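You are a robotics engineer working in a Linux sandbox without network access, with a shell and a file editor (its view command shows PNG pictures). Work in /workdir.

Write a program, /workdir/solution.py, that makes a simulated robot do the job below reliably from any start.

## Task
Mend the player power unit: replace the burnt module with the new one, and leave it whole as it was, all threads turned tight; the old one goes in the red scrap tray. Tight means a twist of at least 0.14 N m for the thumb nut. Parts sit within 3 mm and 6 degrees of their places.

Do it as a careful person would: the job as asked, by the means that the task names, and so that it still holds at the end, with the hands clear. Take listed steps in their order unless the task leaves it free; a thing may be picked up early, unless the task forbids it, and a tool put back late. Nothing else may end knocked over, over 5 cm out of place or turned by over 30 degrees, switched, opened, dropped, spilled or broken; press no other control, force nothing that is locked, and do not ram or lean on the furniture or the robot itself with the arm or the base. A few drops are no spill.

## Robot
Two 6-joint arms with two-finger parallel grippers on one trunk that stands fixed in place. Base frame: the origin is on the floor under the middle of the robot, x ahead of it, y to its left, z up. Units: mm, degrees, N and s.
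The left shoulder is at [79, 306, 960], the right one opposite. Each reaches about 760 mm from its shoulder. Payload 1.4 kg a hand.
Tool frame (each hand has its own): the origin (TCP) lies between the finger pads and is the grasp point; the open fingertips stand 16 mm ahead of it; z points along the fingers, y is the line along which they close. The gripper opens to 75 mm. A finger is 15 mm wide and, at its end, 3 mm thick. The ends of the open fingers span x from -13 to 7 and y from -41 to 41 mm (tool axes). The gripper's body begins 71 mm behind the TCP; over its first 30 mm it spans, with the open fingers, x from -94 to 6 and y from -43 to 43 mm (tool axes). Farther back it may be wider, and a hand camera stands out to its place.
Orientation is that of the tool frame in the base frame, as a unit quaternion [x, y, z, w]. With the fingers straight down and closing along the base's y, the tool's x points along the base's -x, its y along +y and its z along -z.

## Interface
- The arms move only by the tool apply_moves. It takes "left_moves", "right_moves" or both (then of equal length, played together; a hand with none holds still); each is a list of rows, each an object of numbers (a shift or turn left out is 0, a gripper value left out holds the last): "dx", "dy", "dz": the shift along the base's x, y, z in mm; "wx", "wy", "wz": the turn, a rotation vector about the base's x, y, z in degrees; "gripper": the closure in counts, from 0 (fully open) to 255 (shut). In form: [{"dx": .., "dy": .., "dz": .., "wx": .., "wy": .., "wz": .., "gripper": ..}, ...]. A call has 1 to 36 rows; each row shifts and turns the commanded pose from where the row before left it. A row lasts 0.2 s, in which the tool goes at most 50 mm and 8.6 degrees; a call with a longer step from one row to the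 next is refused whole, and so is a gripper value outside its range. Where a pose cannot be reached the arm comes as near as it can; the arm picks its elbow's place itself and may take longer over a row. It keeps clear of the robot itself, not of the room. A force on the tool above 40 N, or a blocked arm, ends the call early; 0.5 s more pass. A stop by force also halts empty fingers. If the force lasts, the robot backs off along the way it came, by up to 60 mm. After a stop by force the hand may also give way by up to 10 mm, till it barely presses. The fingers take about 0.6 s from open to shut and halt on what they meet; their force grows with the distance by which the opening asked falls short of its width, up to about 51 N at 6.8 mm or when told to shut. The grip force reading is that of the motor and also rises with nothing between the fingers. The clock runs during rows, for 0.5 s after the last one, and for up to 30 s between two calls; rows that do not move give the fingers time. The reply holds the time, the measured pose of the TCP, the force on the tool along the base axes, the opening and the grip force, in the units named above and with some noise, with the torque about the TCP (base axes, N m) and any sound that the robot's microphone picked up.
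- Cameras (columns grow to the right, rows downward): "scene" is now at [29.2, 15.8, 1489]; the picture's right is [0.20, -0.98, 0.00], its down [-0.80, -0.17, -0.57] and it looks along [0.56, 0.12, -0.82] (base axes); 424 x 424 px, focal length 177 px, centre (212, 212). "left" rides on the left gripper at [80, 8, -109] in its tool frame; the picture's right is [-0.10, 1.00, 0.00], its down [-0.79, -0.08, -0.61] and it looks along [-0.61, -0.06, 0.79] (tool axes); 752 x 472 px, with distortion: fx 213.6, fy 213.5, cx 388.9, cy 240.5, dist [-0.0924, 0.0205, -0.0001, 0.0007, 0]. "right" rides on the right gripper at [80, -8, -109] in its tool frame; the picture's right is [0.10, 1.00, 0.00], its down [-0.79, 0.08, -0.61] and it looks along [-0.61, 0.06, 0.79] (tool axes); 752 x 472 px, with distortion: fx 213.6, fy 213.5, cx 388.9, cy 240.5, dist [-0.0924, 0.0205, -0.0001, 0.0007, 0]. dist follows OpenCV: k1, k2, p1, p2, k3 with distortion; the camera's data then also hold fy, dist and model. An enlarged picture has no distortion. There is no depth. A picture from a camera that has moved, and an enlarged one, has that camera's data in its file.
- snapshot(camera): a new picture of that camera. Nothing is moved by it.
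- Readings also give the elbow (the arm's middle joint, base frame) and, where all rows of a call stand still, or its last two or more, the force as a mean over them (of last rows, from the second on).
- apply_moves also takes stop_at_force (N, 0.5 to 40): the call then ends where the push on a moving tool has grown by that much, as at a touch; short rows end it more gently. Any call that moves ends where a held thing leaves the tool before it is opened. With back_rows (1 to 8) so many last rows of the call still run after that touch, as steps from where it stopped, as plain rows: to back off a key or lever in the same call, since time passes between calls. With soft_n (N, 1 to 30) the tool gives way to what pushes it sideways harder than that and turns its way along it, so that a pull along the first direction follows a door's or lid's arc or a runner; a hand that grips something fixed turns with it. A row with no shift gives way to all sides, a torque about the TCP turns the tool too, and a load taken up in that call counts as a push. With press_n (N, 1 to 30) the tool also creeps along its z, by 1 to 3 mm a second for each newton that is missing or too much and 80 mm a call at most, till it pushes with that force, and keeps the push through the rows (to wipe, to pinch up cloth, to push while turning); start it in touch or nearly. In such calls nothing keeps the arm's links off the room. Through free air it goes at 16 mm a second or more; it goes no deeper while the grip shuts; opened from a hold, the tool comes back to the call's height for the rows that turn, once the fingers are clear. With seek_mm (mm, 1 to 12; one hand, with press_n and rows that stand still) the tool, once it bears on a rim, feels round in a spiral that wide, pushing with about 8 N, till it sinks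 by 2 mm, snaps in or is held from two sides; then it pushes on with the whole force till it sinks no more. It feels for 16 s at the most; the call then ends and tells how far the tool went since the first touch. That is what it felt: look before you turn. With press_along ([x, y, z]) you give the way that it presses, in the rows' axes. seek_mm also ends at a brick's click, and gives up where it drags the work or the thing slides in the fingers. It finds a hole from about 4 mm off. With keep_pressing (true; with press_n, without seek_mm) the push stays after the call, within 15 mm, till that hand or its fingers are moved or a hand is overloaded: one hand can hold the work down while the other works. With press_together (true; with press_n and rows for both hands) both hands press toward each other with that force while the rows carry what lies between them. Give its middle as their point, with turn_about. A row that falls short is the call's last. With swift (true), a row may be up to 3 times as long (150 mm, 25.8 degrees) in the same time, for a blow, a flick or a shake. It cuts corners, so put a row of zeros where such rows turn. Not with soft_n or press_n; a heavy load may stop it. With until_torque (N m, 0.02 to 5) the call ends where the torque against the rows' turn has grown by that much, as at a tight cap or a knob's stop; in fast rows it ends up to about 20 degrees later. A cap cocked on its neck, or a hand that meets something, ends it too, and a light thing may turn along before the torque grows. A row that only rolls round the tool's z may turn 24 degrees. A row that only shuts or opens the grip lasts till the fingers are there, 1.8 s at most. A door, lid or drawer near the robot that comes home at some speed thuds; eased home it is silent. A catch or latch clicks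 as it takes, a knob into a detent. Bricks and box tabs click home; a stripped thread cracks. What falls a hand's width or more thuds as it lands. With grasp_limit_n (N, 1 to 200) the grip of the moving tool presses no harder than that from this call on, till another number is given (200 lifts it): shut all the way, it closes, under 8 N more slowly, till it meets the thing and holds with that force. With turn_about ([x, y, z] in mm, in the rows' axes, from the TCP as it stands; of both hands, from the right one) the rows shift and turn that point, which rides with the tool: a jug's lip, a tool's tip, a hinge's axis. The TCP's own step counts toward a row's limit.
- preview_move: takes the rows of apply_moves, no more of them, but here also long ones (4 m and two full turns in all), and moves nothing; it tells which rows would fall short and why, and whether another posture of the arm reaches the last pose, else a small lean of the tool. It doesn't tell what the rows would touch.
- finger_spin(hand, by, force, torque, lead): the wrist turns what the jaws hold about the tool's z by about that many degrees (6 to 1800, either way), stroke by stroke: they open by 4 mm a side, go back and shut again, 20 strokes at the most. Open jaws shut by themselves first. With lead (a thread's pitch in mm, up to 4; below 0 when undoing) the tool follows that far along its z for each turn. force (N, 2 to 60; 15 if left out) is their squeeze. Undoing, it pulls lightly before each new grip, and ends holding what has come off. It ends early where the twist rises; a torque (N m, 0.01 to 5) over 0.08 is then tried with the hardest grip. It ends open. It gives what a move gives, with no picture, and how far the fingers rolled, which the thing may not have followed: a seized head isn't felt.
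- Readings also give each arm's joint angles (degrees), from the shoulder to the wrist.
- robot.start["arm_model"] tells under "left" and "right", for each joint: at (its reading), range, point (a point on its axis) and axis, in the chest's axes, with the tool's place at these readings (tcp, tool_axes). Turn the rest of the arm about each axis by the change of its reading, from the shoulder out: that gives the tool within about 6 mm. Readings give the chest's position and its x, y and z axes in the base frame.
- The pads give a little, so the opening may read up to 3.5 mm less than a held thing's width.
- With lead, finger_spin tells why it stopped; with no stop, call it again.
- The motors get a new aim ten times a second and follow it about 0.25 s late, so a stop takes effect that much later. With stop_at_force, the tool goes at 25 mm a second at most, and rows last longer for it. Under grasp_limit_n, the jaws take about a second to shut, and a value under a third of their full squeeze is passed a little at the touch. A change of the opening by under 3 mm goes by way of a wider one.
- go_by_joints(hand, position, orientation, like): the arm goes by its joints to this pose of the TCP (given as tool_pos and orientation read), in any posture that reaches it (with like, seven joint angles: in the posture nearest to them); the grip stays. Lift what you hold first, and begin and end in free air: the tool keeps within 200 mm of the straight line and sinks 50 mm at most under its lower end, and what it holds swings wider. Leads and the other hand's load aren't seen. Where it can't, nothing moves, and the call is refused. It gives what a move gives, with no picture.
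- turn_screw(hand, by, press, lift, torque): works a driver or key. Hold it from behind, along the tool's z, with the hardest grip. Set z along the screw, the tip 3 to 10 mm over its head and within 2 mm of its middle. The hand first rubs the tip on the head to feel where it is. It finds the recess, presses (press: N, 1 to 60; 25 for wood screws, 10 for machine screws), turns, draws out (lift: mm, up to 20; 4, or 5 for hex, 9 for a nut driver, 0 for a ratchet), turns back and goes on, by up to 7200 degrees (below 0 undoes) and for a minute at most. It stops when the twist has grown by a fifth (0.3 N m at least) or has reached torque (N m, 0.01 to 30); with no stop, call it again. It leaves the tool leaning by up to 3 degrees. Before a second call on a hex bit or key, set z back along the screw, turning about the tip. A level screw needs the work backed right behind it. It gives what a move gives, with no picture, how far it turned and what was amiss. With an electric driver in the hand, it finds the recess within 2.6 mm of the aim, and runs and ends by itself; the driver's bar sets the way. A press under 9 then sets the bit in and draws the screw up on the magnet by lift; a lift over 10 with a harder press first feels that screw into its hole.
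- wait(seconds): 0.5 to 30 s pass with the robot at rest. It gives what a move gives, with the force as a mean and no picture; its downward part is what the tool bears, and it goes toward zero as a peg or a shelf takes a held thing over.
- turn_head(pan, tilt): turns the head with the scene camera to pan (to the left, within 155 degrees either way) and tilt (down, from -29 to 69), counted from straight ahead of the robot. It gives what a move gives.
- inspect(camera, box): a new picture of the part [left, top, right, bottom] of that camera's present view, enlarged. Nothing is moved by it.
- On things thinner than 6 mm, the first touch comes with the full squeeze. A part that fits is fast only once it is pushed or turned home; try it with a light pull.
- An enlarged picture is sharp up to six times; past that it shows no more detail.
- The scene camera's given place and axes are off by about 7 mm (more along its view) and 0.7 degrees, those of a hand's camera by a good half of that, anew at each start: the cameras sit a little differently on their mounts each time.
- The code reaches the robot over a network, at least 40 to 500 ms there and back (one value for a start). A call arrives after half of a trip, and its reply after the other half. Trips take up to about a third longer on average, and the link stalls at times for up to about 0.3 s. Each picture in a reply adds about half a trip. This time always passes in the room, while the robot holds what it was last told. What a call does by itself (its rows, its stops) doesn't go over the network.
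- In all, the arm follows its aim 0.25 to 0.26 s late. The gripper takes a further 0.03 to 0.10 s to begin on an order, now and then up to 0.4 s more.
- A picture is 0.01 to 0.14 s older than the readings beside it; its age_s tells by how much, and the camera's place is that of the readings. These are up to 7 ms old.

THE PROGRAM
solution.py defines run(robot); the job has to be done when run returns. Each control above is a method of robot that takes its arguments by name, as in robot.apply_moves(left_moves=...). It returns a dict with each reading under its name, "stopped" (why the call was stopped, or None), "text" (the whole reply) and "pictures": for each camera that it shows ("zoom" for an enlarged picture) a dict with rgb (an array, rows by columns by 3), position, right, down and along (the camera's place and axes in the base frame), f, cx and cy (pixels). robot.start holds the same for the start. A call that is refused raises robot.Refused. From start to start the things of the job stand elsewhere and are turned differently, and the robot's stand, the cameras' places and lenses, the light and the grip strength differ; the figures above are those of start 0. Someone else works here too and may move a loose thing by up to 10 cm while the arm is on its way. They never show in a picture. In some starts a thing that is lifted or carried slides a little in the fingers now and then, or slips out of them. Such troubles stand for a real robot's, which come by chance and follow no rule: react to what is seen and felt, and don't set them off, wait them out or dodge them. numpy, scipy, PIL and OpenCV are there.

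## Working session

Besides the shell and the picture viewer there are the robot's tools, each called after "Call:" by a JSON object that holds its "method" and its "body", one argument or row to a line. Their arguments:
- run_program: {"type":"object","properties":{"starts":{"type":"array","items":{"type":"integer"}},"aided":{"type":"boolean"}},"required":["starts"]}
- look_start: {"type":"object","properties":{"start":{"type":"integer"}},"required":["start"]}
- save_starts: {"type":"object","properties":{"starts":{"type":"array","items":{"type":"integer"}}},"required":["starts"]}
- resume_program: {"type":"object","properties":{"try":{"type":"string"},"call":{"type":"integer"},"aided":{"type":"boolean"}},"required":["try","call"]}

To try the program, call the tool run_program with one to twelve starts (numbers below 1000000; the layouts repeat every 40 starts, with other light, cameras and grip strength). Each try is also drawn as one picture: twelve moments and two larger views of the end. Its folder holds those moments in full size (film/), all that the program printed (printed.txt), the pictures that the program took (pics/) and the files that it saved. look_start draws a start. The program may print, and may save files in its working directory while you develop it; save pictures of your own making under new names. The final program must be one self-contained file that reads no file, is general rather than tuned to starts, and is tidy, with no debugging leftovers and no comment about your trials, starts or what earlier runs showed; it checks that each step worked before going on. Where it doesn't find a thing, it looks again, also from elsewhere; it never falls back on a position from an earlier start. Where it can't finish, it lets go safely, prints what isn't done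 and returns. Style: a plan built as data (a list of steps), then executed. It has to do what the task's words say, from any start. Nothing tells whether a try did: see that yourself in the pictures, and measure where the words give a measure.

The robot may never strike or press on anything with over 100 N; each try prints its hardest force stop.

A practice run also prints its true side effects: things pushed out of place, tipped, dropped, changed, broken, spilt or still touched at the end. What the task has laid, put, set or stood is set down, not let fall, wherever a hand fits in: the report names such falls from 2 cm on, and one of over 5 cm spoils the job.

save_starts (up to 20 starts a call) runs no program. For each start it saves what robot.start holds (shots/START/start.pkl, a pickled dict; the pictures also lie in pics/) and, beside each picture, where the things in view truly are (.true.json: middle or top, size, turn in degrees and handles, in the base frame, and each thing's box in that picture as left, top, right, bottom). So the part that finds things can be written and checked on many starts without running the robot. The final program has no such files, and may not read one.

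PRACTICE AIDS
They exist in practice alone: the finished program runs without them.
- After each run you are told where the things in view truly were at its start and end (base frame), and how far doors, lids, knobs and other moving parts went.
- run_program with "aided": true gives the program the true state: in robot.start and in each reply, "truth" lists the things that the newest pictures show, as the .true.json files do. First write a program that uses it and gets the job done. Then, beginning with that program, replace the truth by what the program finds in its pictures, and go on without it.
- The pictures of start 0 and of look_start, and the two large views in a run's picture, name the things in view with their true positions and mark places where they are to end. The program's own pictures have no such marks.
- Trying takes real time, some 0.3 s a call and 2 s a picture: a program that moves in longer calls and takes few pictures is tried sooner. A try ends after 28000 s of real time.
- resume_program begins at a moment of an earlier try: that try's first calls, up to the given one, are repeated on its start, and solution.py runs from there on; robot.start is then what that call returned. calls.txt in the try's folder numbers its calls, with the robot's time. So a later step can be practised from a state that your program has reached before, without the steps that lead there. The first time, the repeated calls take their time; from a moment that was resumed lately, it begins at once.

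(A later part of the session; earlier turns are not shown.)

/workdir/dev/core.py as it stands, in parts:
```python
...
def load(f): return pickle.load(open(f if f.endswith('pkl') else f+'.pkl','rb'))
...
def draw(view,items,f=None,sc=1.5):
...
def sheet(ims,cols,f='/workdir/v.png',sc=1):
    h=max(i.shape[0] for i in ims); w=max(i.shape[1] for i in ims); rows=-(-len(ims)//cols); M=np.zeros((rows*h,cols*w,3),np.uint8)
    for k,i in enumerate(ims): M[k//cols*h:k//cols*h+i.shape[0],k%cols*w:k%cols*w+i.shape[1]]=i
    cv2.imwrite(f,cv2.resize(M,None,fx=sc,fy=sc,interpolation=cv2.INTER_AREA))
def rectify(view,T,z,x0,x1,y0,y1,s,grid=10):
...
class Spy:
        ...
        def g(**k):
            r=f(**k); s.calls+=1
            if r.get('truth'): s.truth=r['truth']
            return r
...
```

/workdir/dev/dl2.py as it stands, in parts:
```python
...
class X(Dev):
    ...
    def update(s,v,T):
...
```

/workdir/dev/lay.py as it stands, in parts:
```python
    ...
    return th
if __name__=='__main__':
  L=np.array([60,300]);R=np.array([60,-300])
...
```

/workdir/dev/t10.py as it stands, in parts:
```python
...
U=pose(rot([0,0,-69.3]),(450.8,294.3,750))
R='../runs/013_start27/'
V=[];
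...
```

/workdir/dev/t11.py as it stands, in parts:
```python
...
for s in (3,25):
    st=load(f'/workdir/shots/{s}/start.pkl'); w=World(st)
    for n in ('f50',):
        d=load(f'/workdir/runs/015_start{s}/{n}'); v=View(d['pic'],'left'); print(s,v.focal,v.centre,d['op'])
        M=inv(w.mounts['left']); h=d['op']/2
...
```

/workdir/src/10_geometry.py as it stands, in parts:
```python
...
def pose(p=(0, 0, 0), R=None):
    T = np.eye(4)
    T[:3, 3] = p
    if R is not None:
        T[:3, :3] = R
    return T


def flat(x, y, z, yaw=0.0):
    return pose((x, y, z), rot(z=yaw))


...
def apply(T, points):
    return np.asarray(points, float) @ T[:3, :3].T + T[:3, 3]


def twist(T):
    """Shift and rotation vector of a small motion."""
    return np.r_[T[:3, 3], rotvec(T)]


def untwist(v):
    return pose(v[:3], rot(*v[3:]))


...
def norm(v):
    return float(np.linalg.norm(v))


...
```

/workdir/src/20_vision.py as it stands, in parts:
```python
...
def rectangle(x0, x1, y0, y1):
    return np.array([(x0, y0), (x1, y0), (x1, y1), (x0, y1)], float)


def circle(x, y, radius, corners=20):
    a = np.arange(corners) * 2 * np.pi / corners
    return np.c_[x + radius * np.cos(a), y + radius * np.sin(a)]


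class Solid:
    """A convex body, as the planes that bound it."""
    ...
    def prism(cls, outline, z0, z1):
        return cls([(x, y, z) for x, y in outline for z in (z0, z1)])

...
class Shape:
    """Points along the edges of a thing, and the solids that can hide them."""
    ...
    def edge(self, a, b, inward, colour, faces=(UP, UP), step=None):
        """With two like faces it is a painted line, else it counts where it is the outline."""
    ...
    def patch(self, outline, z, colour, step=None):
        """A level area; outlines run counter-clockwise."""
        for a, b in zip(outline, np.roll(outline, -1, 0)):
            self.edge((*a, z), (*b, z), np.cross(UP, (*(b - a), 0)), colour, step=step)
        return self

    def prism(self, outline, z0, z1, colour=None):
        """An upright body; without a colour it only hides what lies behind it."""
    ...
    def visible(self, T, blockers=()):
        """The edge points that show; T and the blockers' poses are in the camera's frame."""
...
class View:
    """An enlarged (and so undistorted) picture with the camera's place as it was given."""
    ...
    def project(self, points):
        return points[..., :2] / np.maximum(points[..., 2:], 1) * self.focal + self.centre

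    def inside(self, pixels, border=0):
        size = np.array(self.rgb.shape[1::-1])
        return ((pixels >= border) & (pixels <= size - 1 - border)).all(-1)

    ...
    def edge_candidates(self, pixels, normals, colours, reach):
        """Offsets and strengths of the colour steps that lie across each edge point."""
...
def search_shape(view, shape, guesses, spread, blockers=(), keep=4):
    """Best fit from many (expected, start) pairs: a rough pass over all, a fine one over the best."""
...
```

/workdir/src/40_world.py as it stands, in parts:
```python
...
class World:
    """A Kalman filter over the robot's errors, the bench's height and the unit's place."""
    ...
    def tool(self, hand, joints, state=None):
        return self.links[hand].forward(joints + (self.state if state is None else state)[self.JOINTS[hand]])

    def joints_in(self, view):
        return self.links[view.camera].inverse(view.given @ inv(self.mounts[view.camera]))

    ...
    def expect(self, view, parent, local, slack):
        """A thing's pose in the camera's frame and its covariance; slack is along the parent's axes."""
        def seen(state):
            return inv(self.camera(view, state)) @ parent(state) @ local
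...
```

View /workdir/v.png

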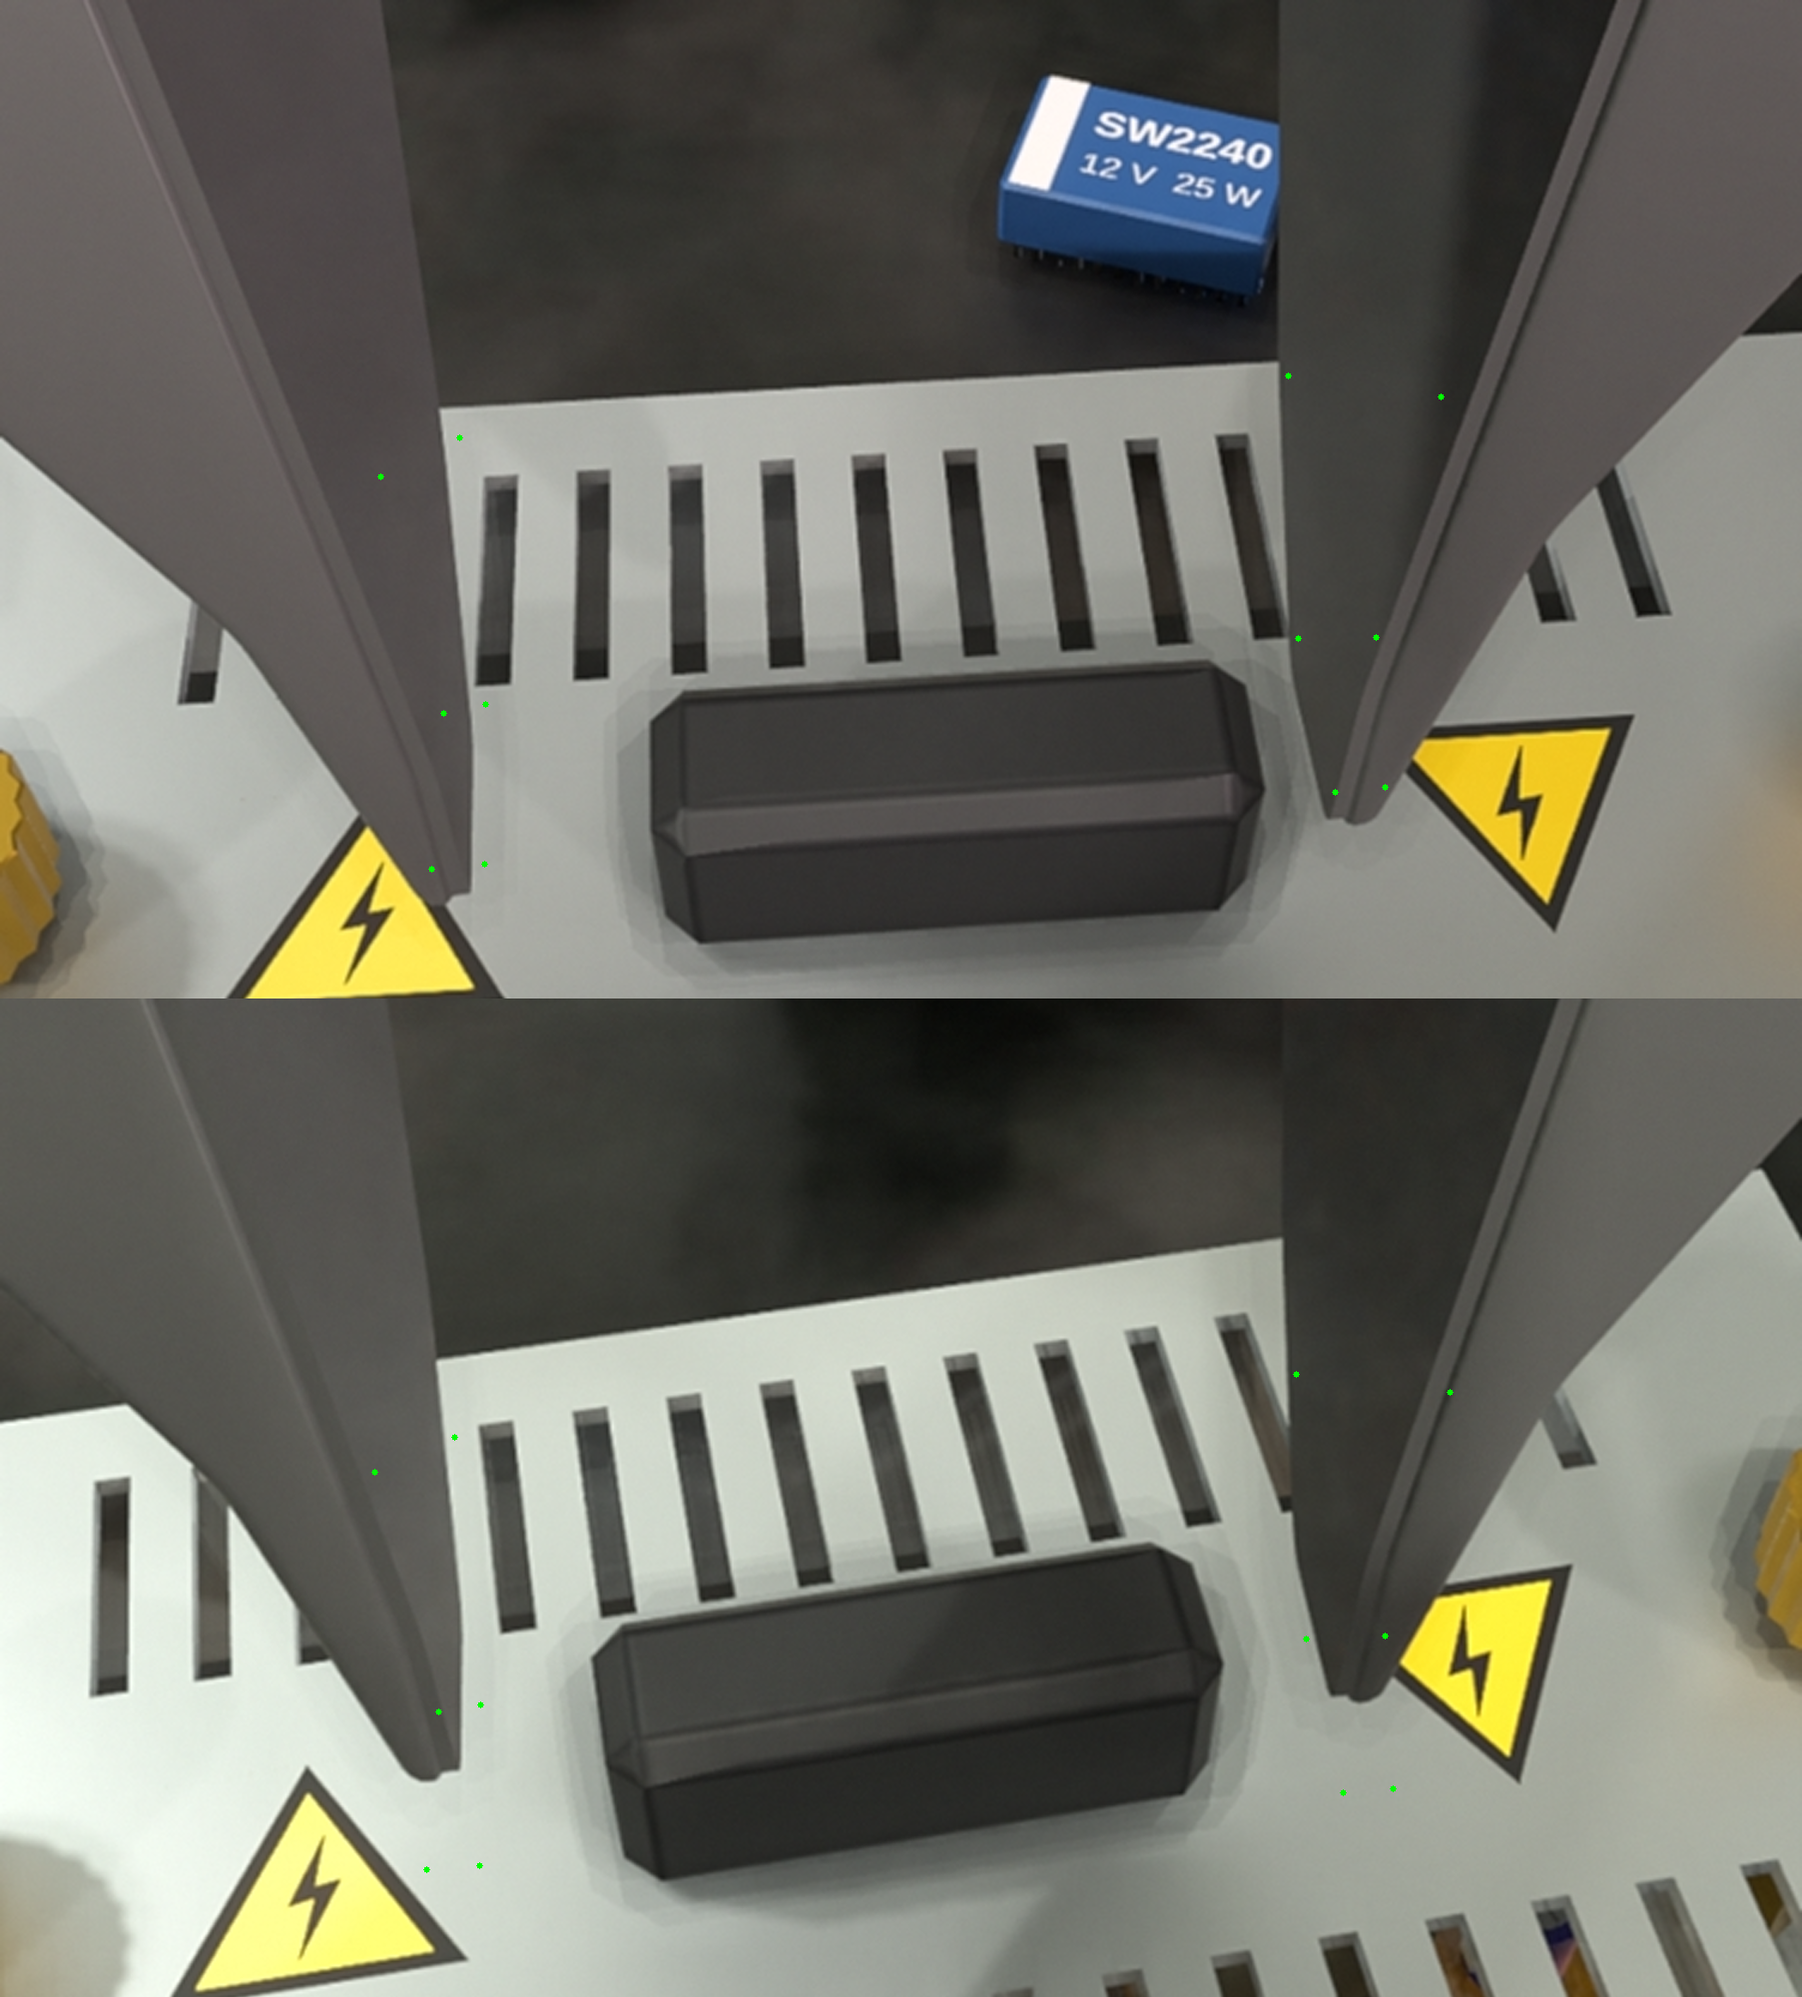

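```bash
cd /workdir; cat > dev/bundle.py <<'EOF'
from core import *
def match(view,shape,T,blockers,reach):
    tag=shape.edges.copy(); vis=shape.visible(T,blockers)
    key={e.tobytes():i for i,e in enumerate(tag)}; idx=np.array([key[e.tobytes()] for e in vis],int)
    ok=view.inside(view.project(apply(T,vis[:,0])),4); idx,edges=idx[ok],vis[ok]
    points=edges[:,0]; seen=apply(T,points); pixels=view.project(seen); scale=view.focal/np.median(seen[:,2])
    normals=(view.project(apply(T,points+.1*edges[:,1]))-pixels)[:,::-1]*(1,-1)
    inward=view.project(apply(T,points+.1*edges[:,2]))-pixels
    normals*=(np.sign((normals*inward).sum(1))/(np.linalg.norm(normals,axis=1)+1e-9))[:,None]
    off,st=view.edge_candidates(pixels,normals,edges[:,5],int(max(reach*scale,2))+1)
    W=st/(1+(off/max(.5*reach*scale,.6))**2)**2; b=np.arange(len(idx)),W.argmax(1)
    return idx,normals,off[b],W[b],scale
def refine(fn,P,free,obs,reaches=(3,2,2,1.5,1,1,.7,.7,.5,.5),sig=3.0,verbose=True):
    """obs: dicts view,T (start pose),E (expected),S (cov),args,bl,group (shared pose)"""
    P=dict(P); P0=dict(P); groups=sorted({o.get('group',i) for i,o in enumerate(obs)},key=str); n=len(free)
    for reach in reaches:
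        N=n+6*len(groups); H=np.zeros((N,N)); g=np.zeros(N); done=set(); stats=[]; cache={}
        for i,o in enumerate(obs):
            a=tuple(o.get('args',()))
            if a not in cache:
                sh=fn(P,*a); D=[]
                for k in free:
                    e=fn({**P,k:P[k]+1e-5},*a).edges
                    if len(e)!=len(sh.edges): D.append(-(fn({**P,k:P[k]-1e-5},*a).edges[:,0]-sh.edges[:,0])/1e-5)
                    else: D.append((e[:,0]-sh.edges[:,0])/1e-5)
                cache[a]=sh,np.array(D).reshape(n,len(sh.edges),3)
            sh,D=cache[a]; T=o['T']; v=o['view']
            idx,nr,miss,w,scale=match(v,sh,T,o.get('bl',()),reach)
            pts=sh.edges[idx,0]; seen=apply(T,pts)
            sl=(np.c_[nr,-(nr*seen[:,:2]).sum(1)/seen[:,2]]*v.focal/seen[:,2:])@T[:3,:3]
            gi=groups.index(o.get('group',i)); J=np.zeros((len(idx),N)); J[:,:n]=np.einsum('knd,nd->nk',D[:,idx],sl); c=slice(n+6*gi,n+6*gi+6)
            J[:,c]=np.c_[sl,np.radians(np.cross(pts,sl))]; ww=w/(.25*scale)**2
            H+=(J.T*ww)@J; g+=(J.T*ww)@miss
            if gi not in done: K=np.linalg.inv(o['S']); H[c,c]+=K; g[c]+=K@twist(inv(T)@o['E']); done.add(gi)
            stats.append(((w>0)&(np.abs(miss)<max(1,.35*scale))).mean())
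        H[:n,:n]+=np.eye(n)/sig**2; g[:n]+=np.array([P0[k]-P[k] for k in free])/sig**2
        d=np.linalg.solve(H,g)
        for k,x in zip(free,d): P[k]+=x
        for i,o in enumerate(obs): gi=groups.index(o.get('group',i)); o['T']=o['T']@untwist(d[n+6*gi:n+6*gi+6])
    sd=np.sqrt(np.diag(np.linalg.inv(H)))
    if verbose: print(', '.join(f'{k}={P[k]:.2f}({s:.2f})' for k,s in zip(free,sd))); print('scores',np.array(stats))
    return P
EOF
cat > dev/t12.py <<'EOF'
from bundle import *
def fingers(P,op):
    s=Shape(1.5)
    for sg in(1,-1):
        m=lambda x,y,z:np.array([x,sg*(y+op/2+P['gap']),z])
        A,B,C,D,E,F=m(P['ax'],0,-8),m(P['bx'],0,P['bz']),m(P['cx'],0,16),m(7,P['dy'],16),m(P['ex'],P['ey'],P['ez']),m(P['fx'],P['fy'],-22)
        eye=np.array([.6,0,-.8])
        s.edge(A,B,(0,sg,0),ANY,(eye,eye)).edge(B,C,(0,sg,0),ANY,(eye,eye)).edge(C,m(7,P['dy']-.3,16),(0,0,-1),ANY,(eye,eye),step=.5).edge(D,E,(0,-sg,0),ANY,(eye,eye)).edge(E,F,(0,-sg,0),ANY,(eye,eye))
    return s
P=dict(ax=-26,bx=-4,bz=16,cx=6.5,dy=2.6,ex=7,ey=7.5,ez=-6,fx=7,fy=16,gap=0)
obs=[]
for s in (3,9,15,16,25,33,34,36):
    w=World(load(f'/workdir/shots/{s}/start.pkl')); E=inv(w.mounts['left']); T=None
    for n in ('f50','f20','a'):
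        d=load(f'/workdir/runs/015_start{s}/{n}'); v=View(d['pic'],'left')
        S=w.expect(v,lambda x:w.tool('left',w.joints_in(v),x),np.eye(4),np.zeros(6))[2]
        if T is None:
            f=search_shape(v,fingers(P,d['op']),[(E,E@pose((a*.8,b,a*.6))) for a in range(-9,10,3) for b in range(-8,9,4)],S); T=f.pose; print(s,f.score,twist(inv(E)@T))
        obs.append(dict(view=v,T=T,E=E,S=S,args=({'f50':50,'f20':20,'a':60}[n],),group=s)); print(d['op'],end=' ')
P=refine(fingers,P,list(P),obs,reaches=(2,1.5,1,1,.7,.7,.5,.5,.5))
X=np.array([twist(inv(o['E'])@o['T']) for o in obs[::3]]); print(X,X.mean(0))
sheet([draw(o['view'],[(fingers(P,*o['args']),o['T'])],sc=1.2) for o in obs[0:6]+obs[12:14]],2)
EOF
cd dev; time python3 t12.py
```

```text
3 0.6666666666666666 [ 1.91  0.82  0.41  0.01  0.08 -0.05]
49.7 20.1 60.1 9 0.6779661016949152 [-1.29  1.61  3.68 -0.01  0.08 -0.02]
49.8 20.0 60.0 15 0.6410256410256411 [ 2.51 -0.03  1.21 -0.06  0.07  0.08]
50.2 20.0 59.9 16 0.7345132743362832 [ 0.78  1.6  -7.24  0.04 -0.11 -0.05]
49.9 20.0 59.9 25 0.6495726495726496 [-3.46  0.59 -4.25  0.02 -0.14 -0.07]
50.2 19.9 60.2 33 0.6410256410256411 [-3.36 -0.01 -3.18  0.02 -0.14 -0.06]
50.2 19.9 59.9 34 0.6864406779661016 [-1.73  0.12  3.78 -0.02  0.03 -0.05]
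49.7 19.9 60.0 36 0.6410256410256411 [-2.63 -0.86 -4.48  0.06 -0.1  -0.07]
49.9 20.0 60.0 ax=-24.25(0.36), bx=-4.87(0.26), bz=15.55(0.31), cx=6.28(0.11), dy=2.67(0.05), ex=6.32(0.25), ey=7.45(0.10), ez=-8.41(0.43), fx=5.55(0.94), fy=18.12(1.22), gap=0.04(0.03)
scores [0.85 0.79 0.78 0.77 0.85 0.72 0.85 0.78 0.79 0.88 0.8  0.82 0.83 0.75 0.78 0.81 0.79 0.8  0.83 0.77 0.78 0.8  0.77 0.78]
[[ 1.43  0.73  1.65 -0.07  0.22 -0.17]
 [-1.54  1.43  4.52 -0.45 -0.02 -0.08]
 [ 2.6   0.13  1.19  0.19  0.15  0.44]
 [ 0.66  1.48 -6.79 -0.24 -0.19 -0.18]
 [-3.22  0.59 -4.41  0.05 -0.15 -0.17]
 [-3.06  0.06 -3.6   0.16 -0.11 -0.1 ]
 [-2.13  0.05  4.97  0.01 -0.16 -0.15]
 [-2.74 -0.9  -3.96  0.02 -0.07 -0.18]] [-1.    0.45 -0.8  -0.04 -0.04 -0.07]
real	0m3.872s
user	0m3.771s
sys	0m0.230s
```

View /workdir/v.png

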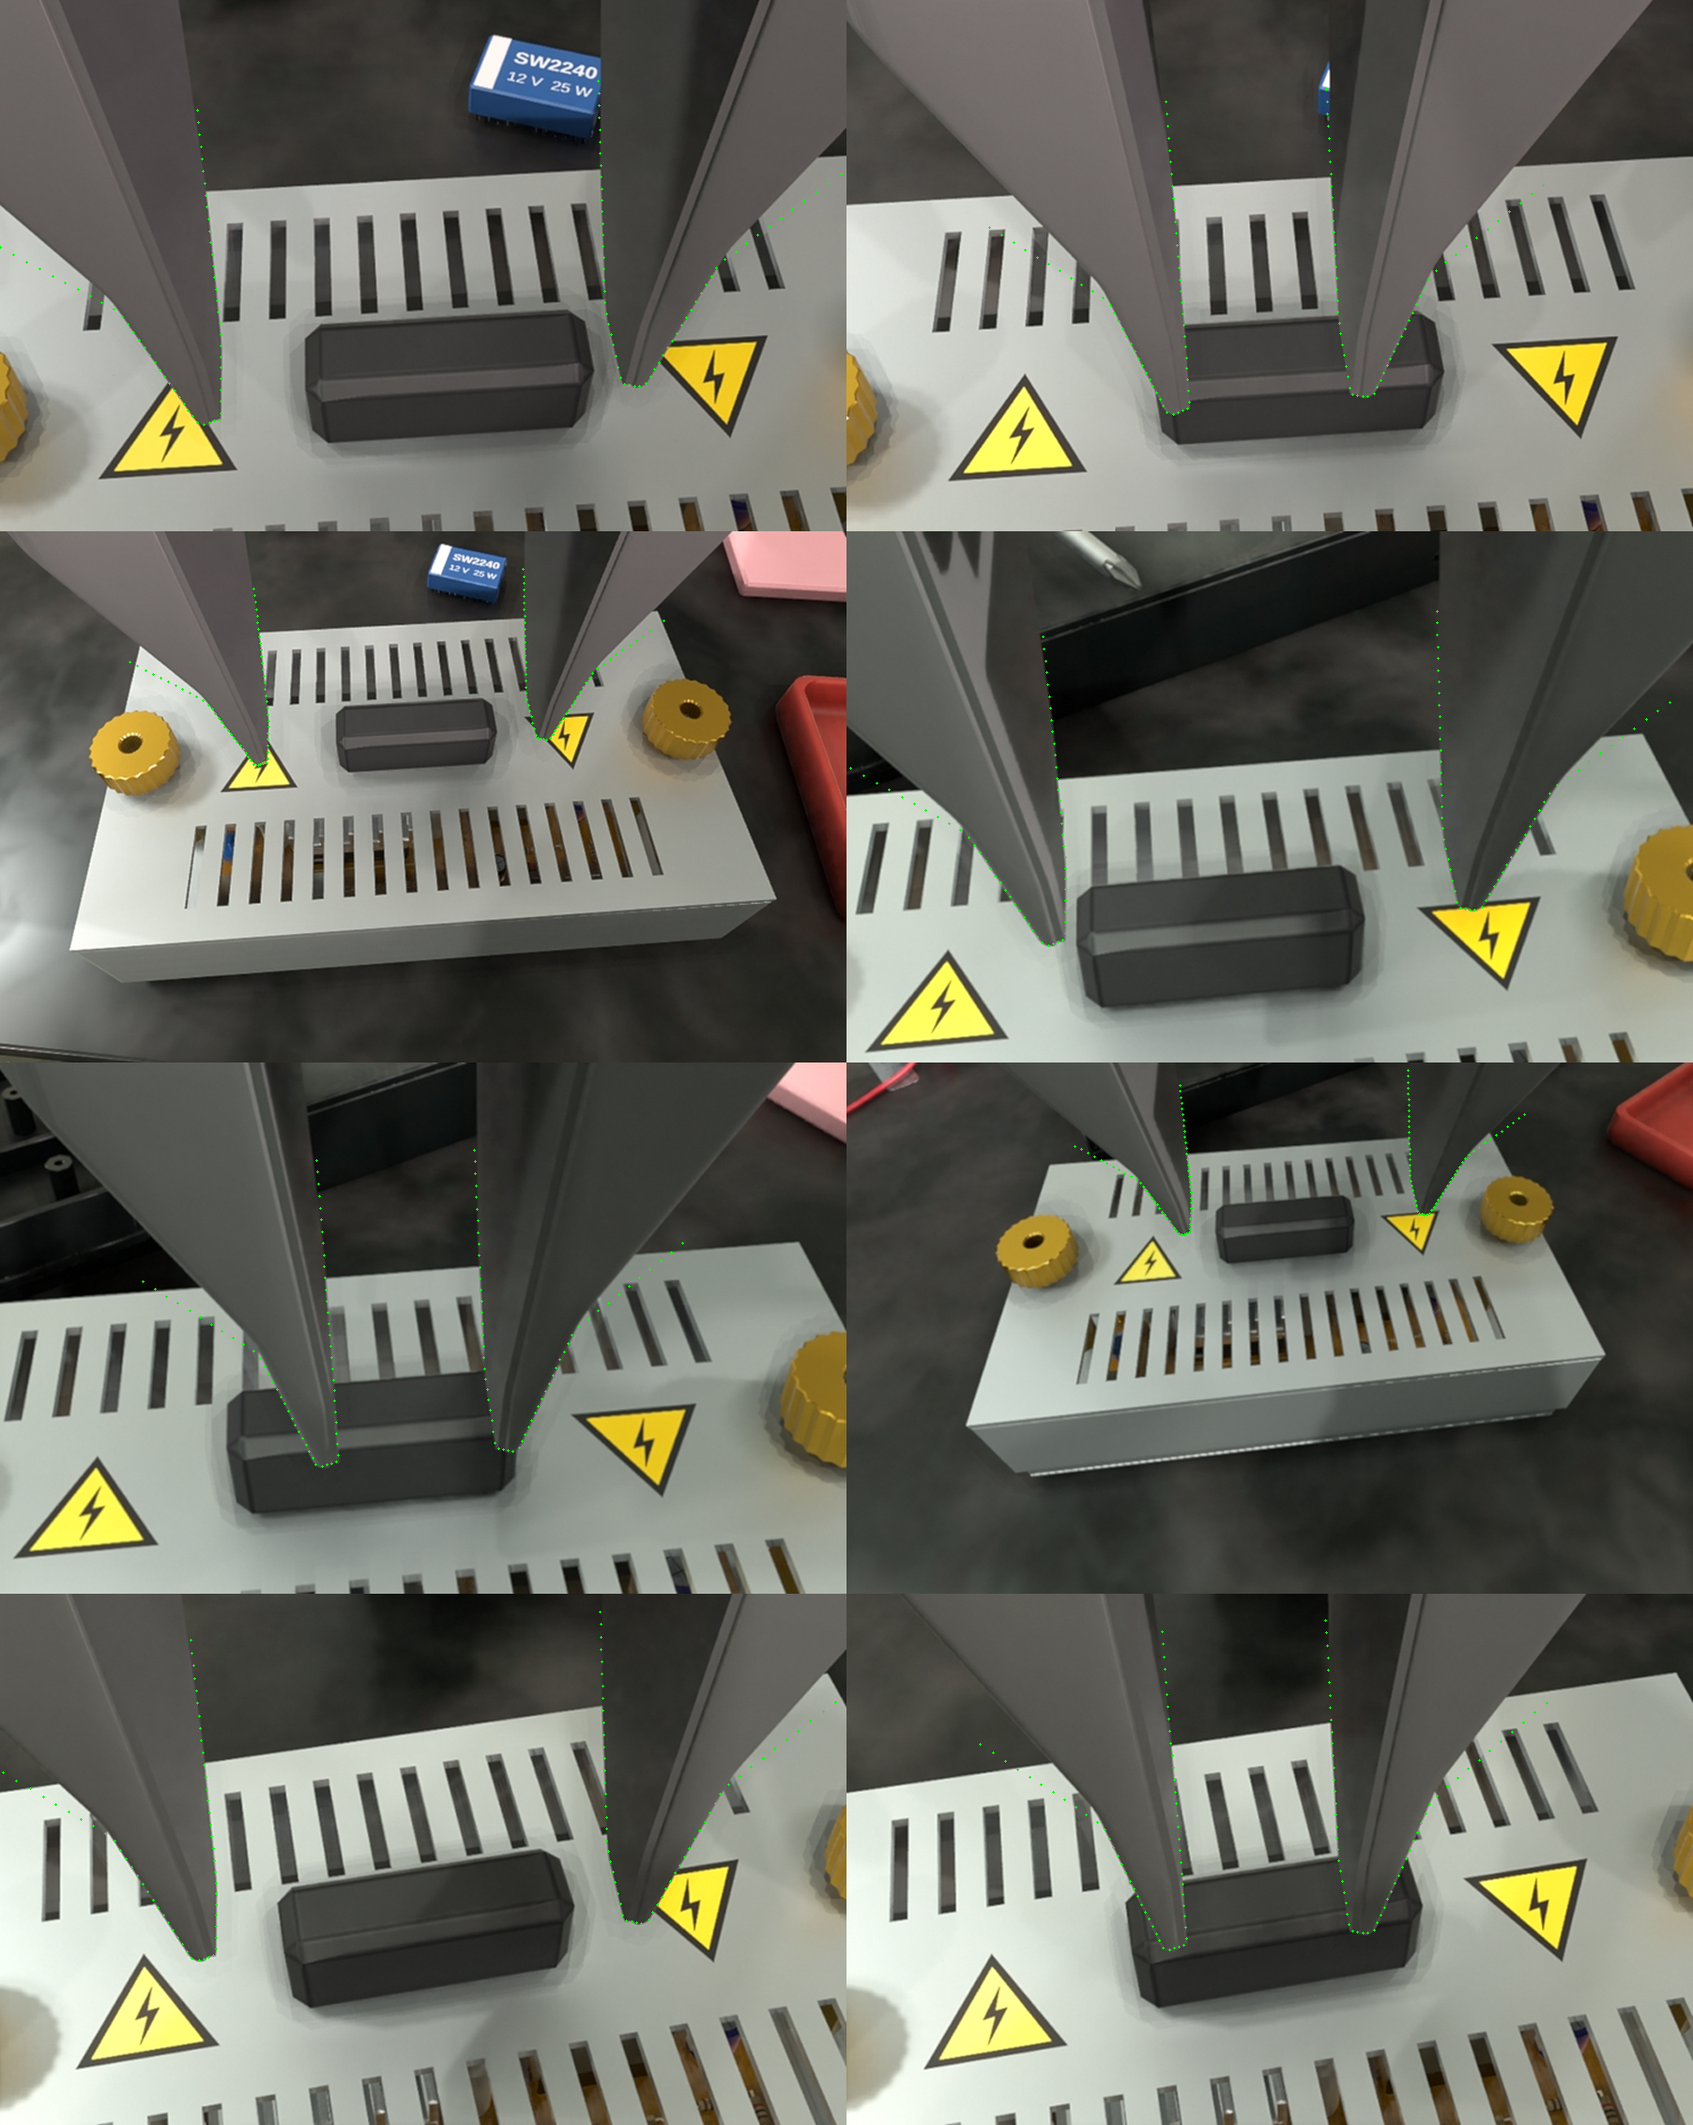

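```bash
cd /workdir/dev; sed -i 's/P=dict(ax=-26.*/P=dict(ax=-24.2,bx=-4.9,bz=15.6,cx=6.3,dy=2.7,ex=6.3,ey=7.4,ez=-8,fx=6.3,fy=13.5,gap=0)/; /^sheet/d' t12.py; python3 t12.py | tail -12
cat > t13.py <<'EOF'
from bundle import *
def case(P):
    s=Shape(2); pz=P['pz']
    s.patch(rectangle(-P['px'],P['px'],-P['py'],P['py']),pz,ORANGE)
    s.patch(rectangle(P['m0'],P['m1'],P['m2'],P['m3']),pz,-ORANGE,step=1.5)
    s.prism(rectangle(P['t0'],P['t1'],P['t2'],P['t3']),pz,P['tz'],-ORANGE)
    s.patch(rectangle(P['g0'],P['g1'],P['g2'],P['g3']),P['tz']+.01,GREEN)
    for k in 'abcde':
        s.prism(circle(P[k+'x'],P[k+'y'],P[k+'R'],12),pz,P[k+'z']-.6,-ORANGE); s.patch(circle(P[k+'x'],P[k+'y'],P[k+'r'],10),P[k+'z'],LIGHT)
    s.prism(rectangle(P['r0'],P['r1'],P['r2'],P['r3']),pz,P['rz'],-ORANGE)
    s.prism(rectangle(P['k0'],P['k1'],P['k2'],P['k3']),pz,P['kz'],-ORANGE)
    s.prism(rectangle(-66,-59,3,18),pz,19).prism(circle(-63,-8,4.5,8),pz,15).prism(rectangle(-58,2,23,35),pz,19)
    for sg in(1,-1):
        s.prism(circle(78*sg,0,P['hr'],6),2,P['hz'],ORANGE)
        s.prism(circle(78*sg,0,2.5,8),P['hz'],60.5,ANY)
        s.prism(rectangle(-88,88,sg*P['wy']-P['wt'],sg*P['wy']+P['wt']),0,P['wz'])
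        s.edge((-88,sg*(P['wy']+P['wt']),P['wz']),(88,sg*(P['wy']+P['wt']),P['wz']),(0,-sg,-1),ANY,(np.array([0,sg,0]),UP),step=4)
        s.edge((88*sg,-45,P['fz']),(88*sg,45,P['fz']),(-sg,0,-1),ANY,(np.array([sg,0,0]),UP),step=4)
    return s
P=dict(px=68,py=37,pz=7.5,m0=-37.2,m1=-30,m2=-27.4,m3=-19.4,t0=19.6,t1=44.2,t2=-8.4,t3=24.2,tz=25.7,g0=24,g1=40,g2=-4,g3=20,
 r0=45,r1=62.5,r2=-33.4,r3=-28.7,rz=13.2,k0=-66,k1=-55.6,k2=-33.2,k3=-21.2,kz=17,hr=5,hz=50.5,wy=45.3,wt=.7,wz=9.3,fz=2)
for k,(x,y,z,R) in zip('abcde',[(10.6,29.4,17.8,4),(55.5,24.2,21.9,5),(57.4,9.9,22.9,5.2),(55.5,-4.3,19.2,5),(24.7,-24.4,18.2,3.3)]): P.update({k+'x':x,k+'y':y,k+'z':z,k+'R':R,k+'r':R*.72})
stack=[Solid.prism(rectangle(-39,-1,-19,7),8,38),Solid.prism(rectangle(-52,12,-12,0),8,44),Solid.prism(rectangle(-34,-6,-12,0),8,48)]
U=flat(450.8,294.3,750,-69.3); obs=[]
for n in ['013_start27/'+a for a in 'g0 g1 g2 g3 h0 h1 h2 h3'.split()]+['014_start27/clampa1']:
    d=load('/workdir/runs/'+n); v=View(d['pic'],'left'); E=inv(d['C'])@U
    obs.append(dict(view=v,T=E,E=E,S=np.diag([1.5]*3+[.5]*3)**2,bl=[(s,E) for s in stack]))
if __name__=='__main__':
    refine(case,P,[],obs,reaches=(2,1.5,1))
    for o in obs: o['bl']=[(s,o['T']) for s in stack]
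    P=refine(case,P,list(P),obs,reaches=(2,1.5,1.5,1,1,.7,.7,.5,.5),sig=1)
    print(np.array([twist(inv(o['E'])@o['T']) for o in obs]))
    sheet([draw(o['view'],[(case(P),o['T'],o['bl'])],sc=1.3) for o in obs[:6]],2); pickle.dump((P,[o['T'] for o in obs]),open('case.pkl','wb'))
EOF
time python3 t13.py
```

```text
50.2 19.9 59.9 34 0.9122807017543859 [-1.61  0.15  3.86  0.08  0.16 -0.1 ]
49.7 19.9 60.0 36 0.8275862068965517 [-2.51 -0.86 -4.35  0.07 -0.1  -0.07]
49.9 20.0 60.0 ax=-24.11(0.36), bx=-4.88(0.26), bz=15.38(0.31), cx=6.32(0.11), dy=2.70(0.05), ex=6.55(0.22), ey=7.76(0.08), ez=-10.79(0.36), fx=7.29(0.28), fy=11.75(0.25), gap=0.05(0.03)
scores [0.98 0.92 0.96 0.88 0.97 0.88 0.97 0.9  0.94 0.99 0.97 0.95 0.96 0.91 0.92 0.91 0.97 0.94 0.97 0.89 0.95 0.94 0.94 0.94]
[[ 1.32  0.75  1.67 -0.03  0.51 -0.12]
 [-1.62  1.39  4.65 -0.59 -0.2  -0.16]
 [ 2.51  0.15  1.29  0.22  0.22  0.49]
 [ 0.6   1.47 -6.61 -0.22 -0.51 -0.21]
 [-3.32  0.61 -4.32  0.1  -0.04 -0.1 ]
 [-3.18  0.04 -3.46 -0.03 -0.02 -0.04]
 [-2.21  0.05  5.12 -0.01 -0.29 -0.11]
 [-2.84 -0.89 -3.86  0.05  0.01 -0.15]] [-1.09  0.45 -0.69 -0.06 -0.04 -0.05]

scores [0.6  0.7  0.66 0.42 0.66 0.94 0.81 0.55 0.92]
px=67.80(0.05), py=36.70(0.02), pz=7.49(0.20), m0=-37.37(0.06), m1=-29.97(0.07), m2=-27.37(0.05), m3=-19.11(0.33), t0=19.39(0.07), t1=43.46(0.07), t2=-8.18(0.05), t3=24.41(0.06), tz=25.76(0.22), g0=22.29(0.07), g1=40.00(0.07), g2=-4.09(0.09), g3=19.82(0.11), r0=44.28(0.11), r1=63.17(0.16), r2=-33.32(0.05), r3=-28.28(0.07), rz=14.14(0.31), k0=-66.32(0.12), k1=-55.41(0.07), k2=-33.18(0.06), k3=-21.24(0.08), kz=17.38(0.33), hr=5.06(0.03), hz=49.85(0.40), wy=45.47(0.71), wt=0.87(0.71), wz=8.51(0.24), fz=2.49(0.21), ax=10.10(0.06), ay=29.28(0.05), az=18.30(0.23), aR=4.16(0.04), ar=3.05(0.04), bx=54.32(0.07),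 by=24.21(0.06), bz=22.51(0.24), bR=5.12(0.04), br=3.80(0.05), cx=56.41(0.08), cy=10.11(0.06), cz=23.44(0.24), cR=5.65(0.05), cr=4.12(0.05), dx=54.34(0.07), dy=-4.01(0.05), dz=19.56(0.25), dR=4.77(0.04), dr=3.51(0.05), ex=24.15(0.06), ey=-24.09(0.04), ez=18.42(0.23), eR=3.33(0.04), er=2.58(0.03)
scores [0.85 0.85 0.8  0.73 0.89 0.97 0.81 0.77 0.92]
[[-0.88  0.13  2.    0.02  0.07 -0.07]
 [-1.4   0.35  1.37 -0.29 -0.08 -0.26]
 [ 0.41 -0.2   1.1  -0.13  0.3  -0.19]
 [-0.1   0.17  2.2   0.13  0.01 -0.07]
 [-0.51  0.19  1.93  0.12 -0.07 -0.13]
 [-0.81 -0.04  1.64 -0.1   0.05 -0.25]
 [-0.06 -0.17  0.74 -0.03  0.13 -0.18]
 [ 0.13  0.06  1.86  0.19  0.02 -0.14]
 [-0.15  0.44  1.53 -0.4   0.05 -0.2 ]]
real	0m15.634s
user	0m17.324s
sys	0m0.124s
```

View /workdir/v.png

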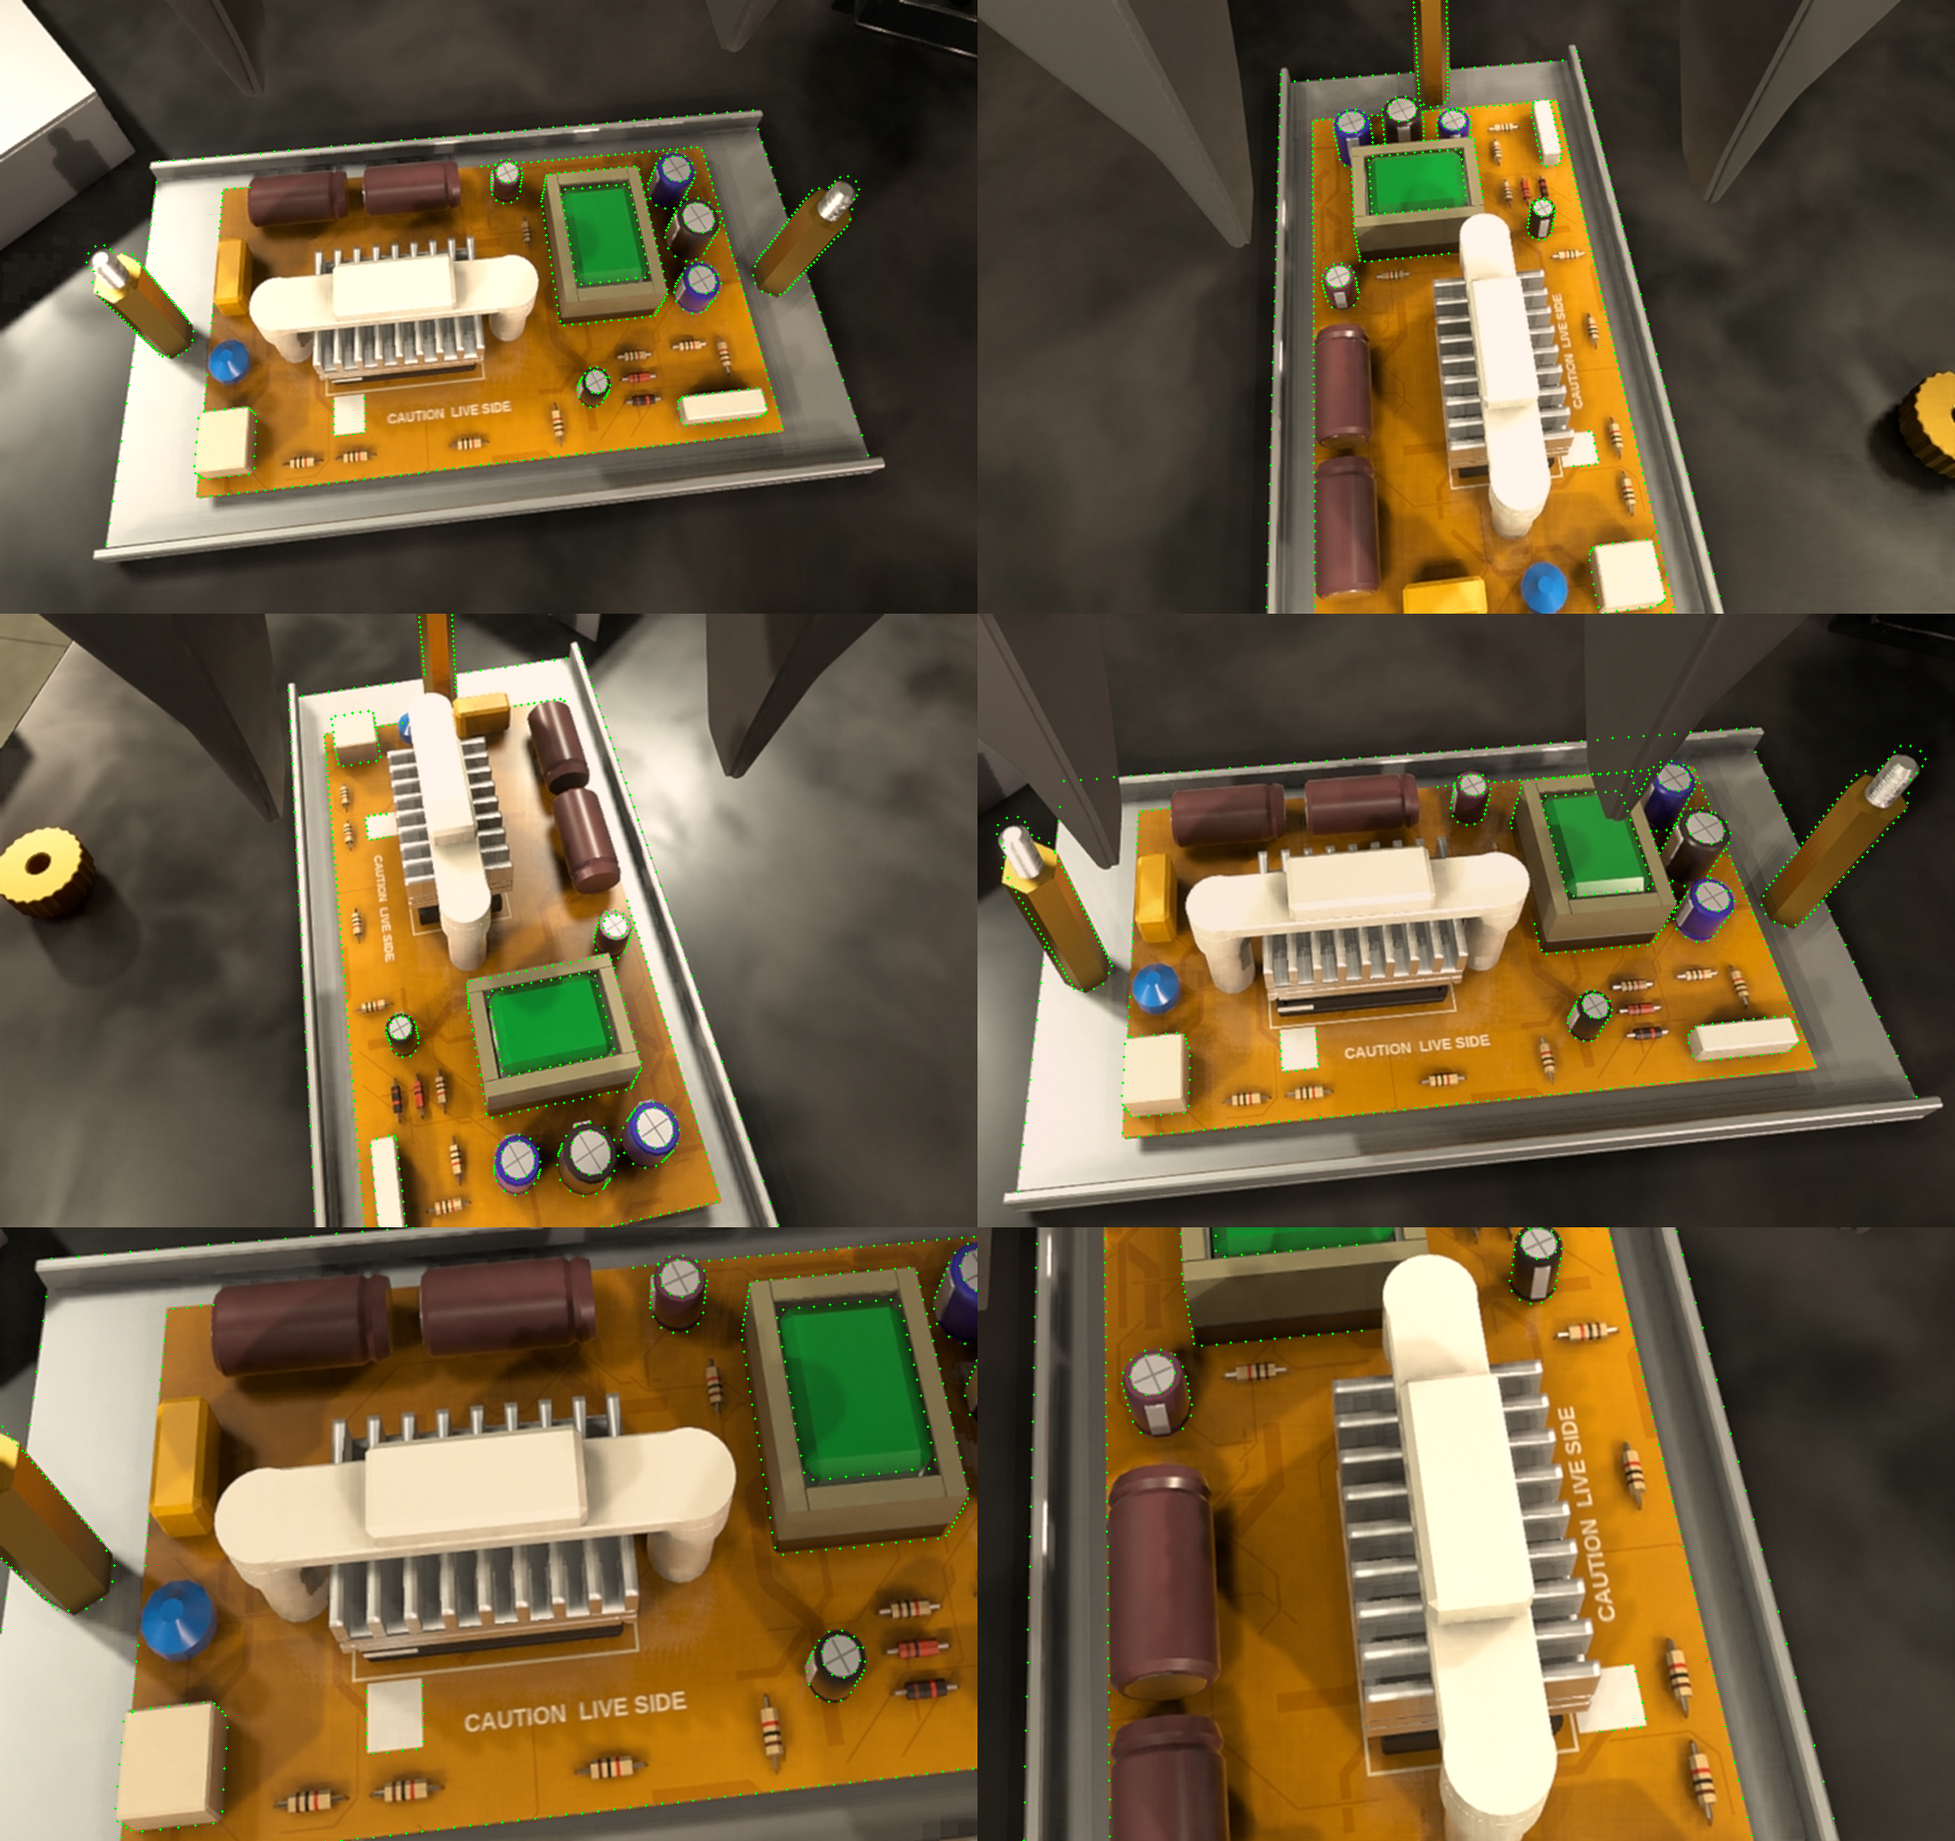

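```bash
cd /workdir/dev; cat > t14.py <<'EOF'
from t13 import *
P,Ts=pickle.load(open('case.pkl','rb'))
ims=[]
for o,T in zip(obs,Ts): o['T']=T
def side(view,T,y,x0,x1,z0,z1,s):
    return rectify(view,T@pose((0,y,0),rot(x=90)),0,x0,x1,z0,z1,s,5)
def end(view,T,x,y0,y1,z0,z1,s):
    return rectify(view,T@pose((x,0,0),rot(z=90)@rot(x=90)),0,y0,y1,z0,z1,s,5)
ims=[rectify(obs[k]['view'],Ts[k],z,-56,16,-24,12,13,5) for k,z in ((4,46),(5,46),(4,36),(5,36))]
ims+=[side(obs[7]['view'],Ts[7],-11.5,-56,16,10,50,13),side(obs[7]['view'],Ts[7],-18.5,-56,16,5,45,13)]
sheet(ims,2)
EOF
python3 t14.py
```

```text
(no output)
```

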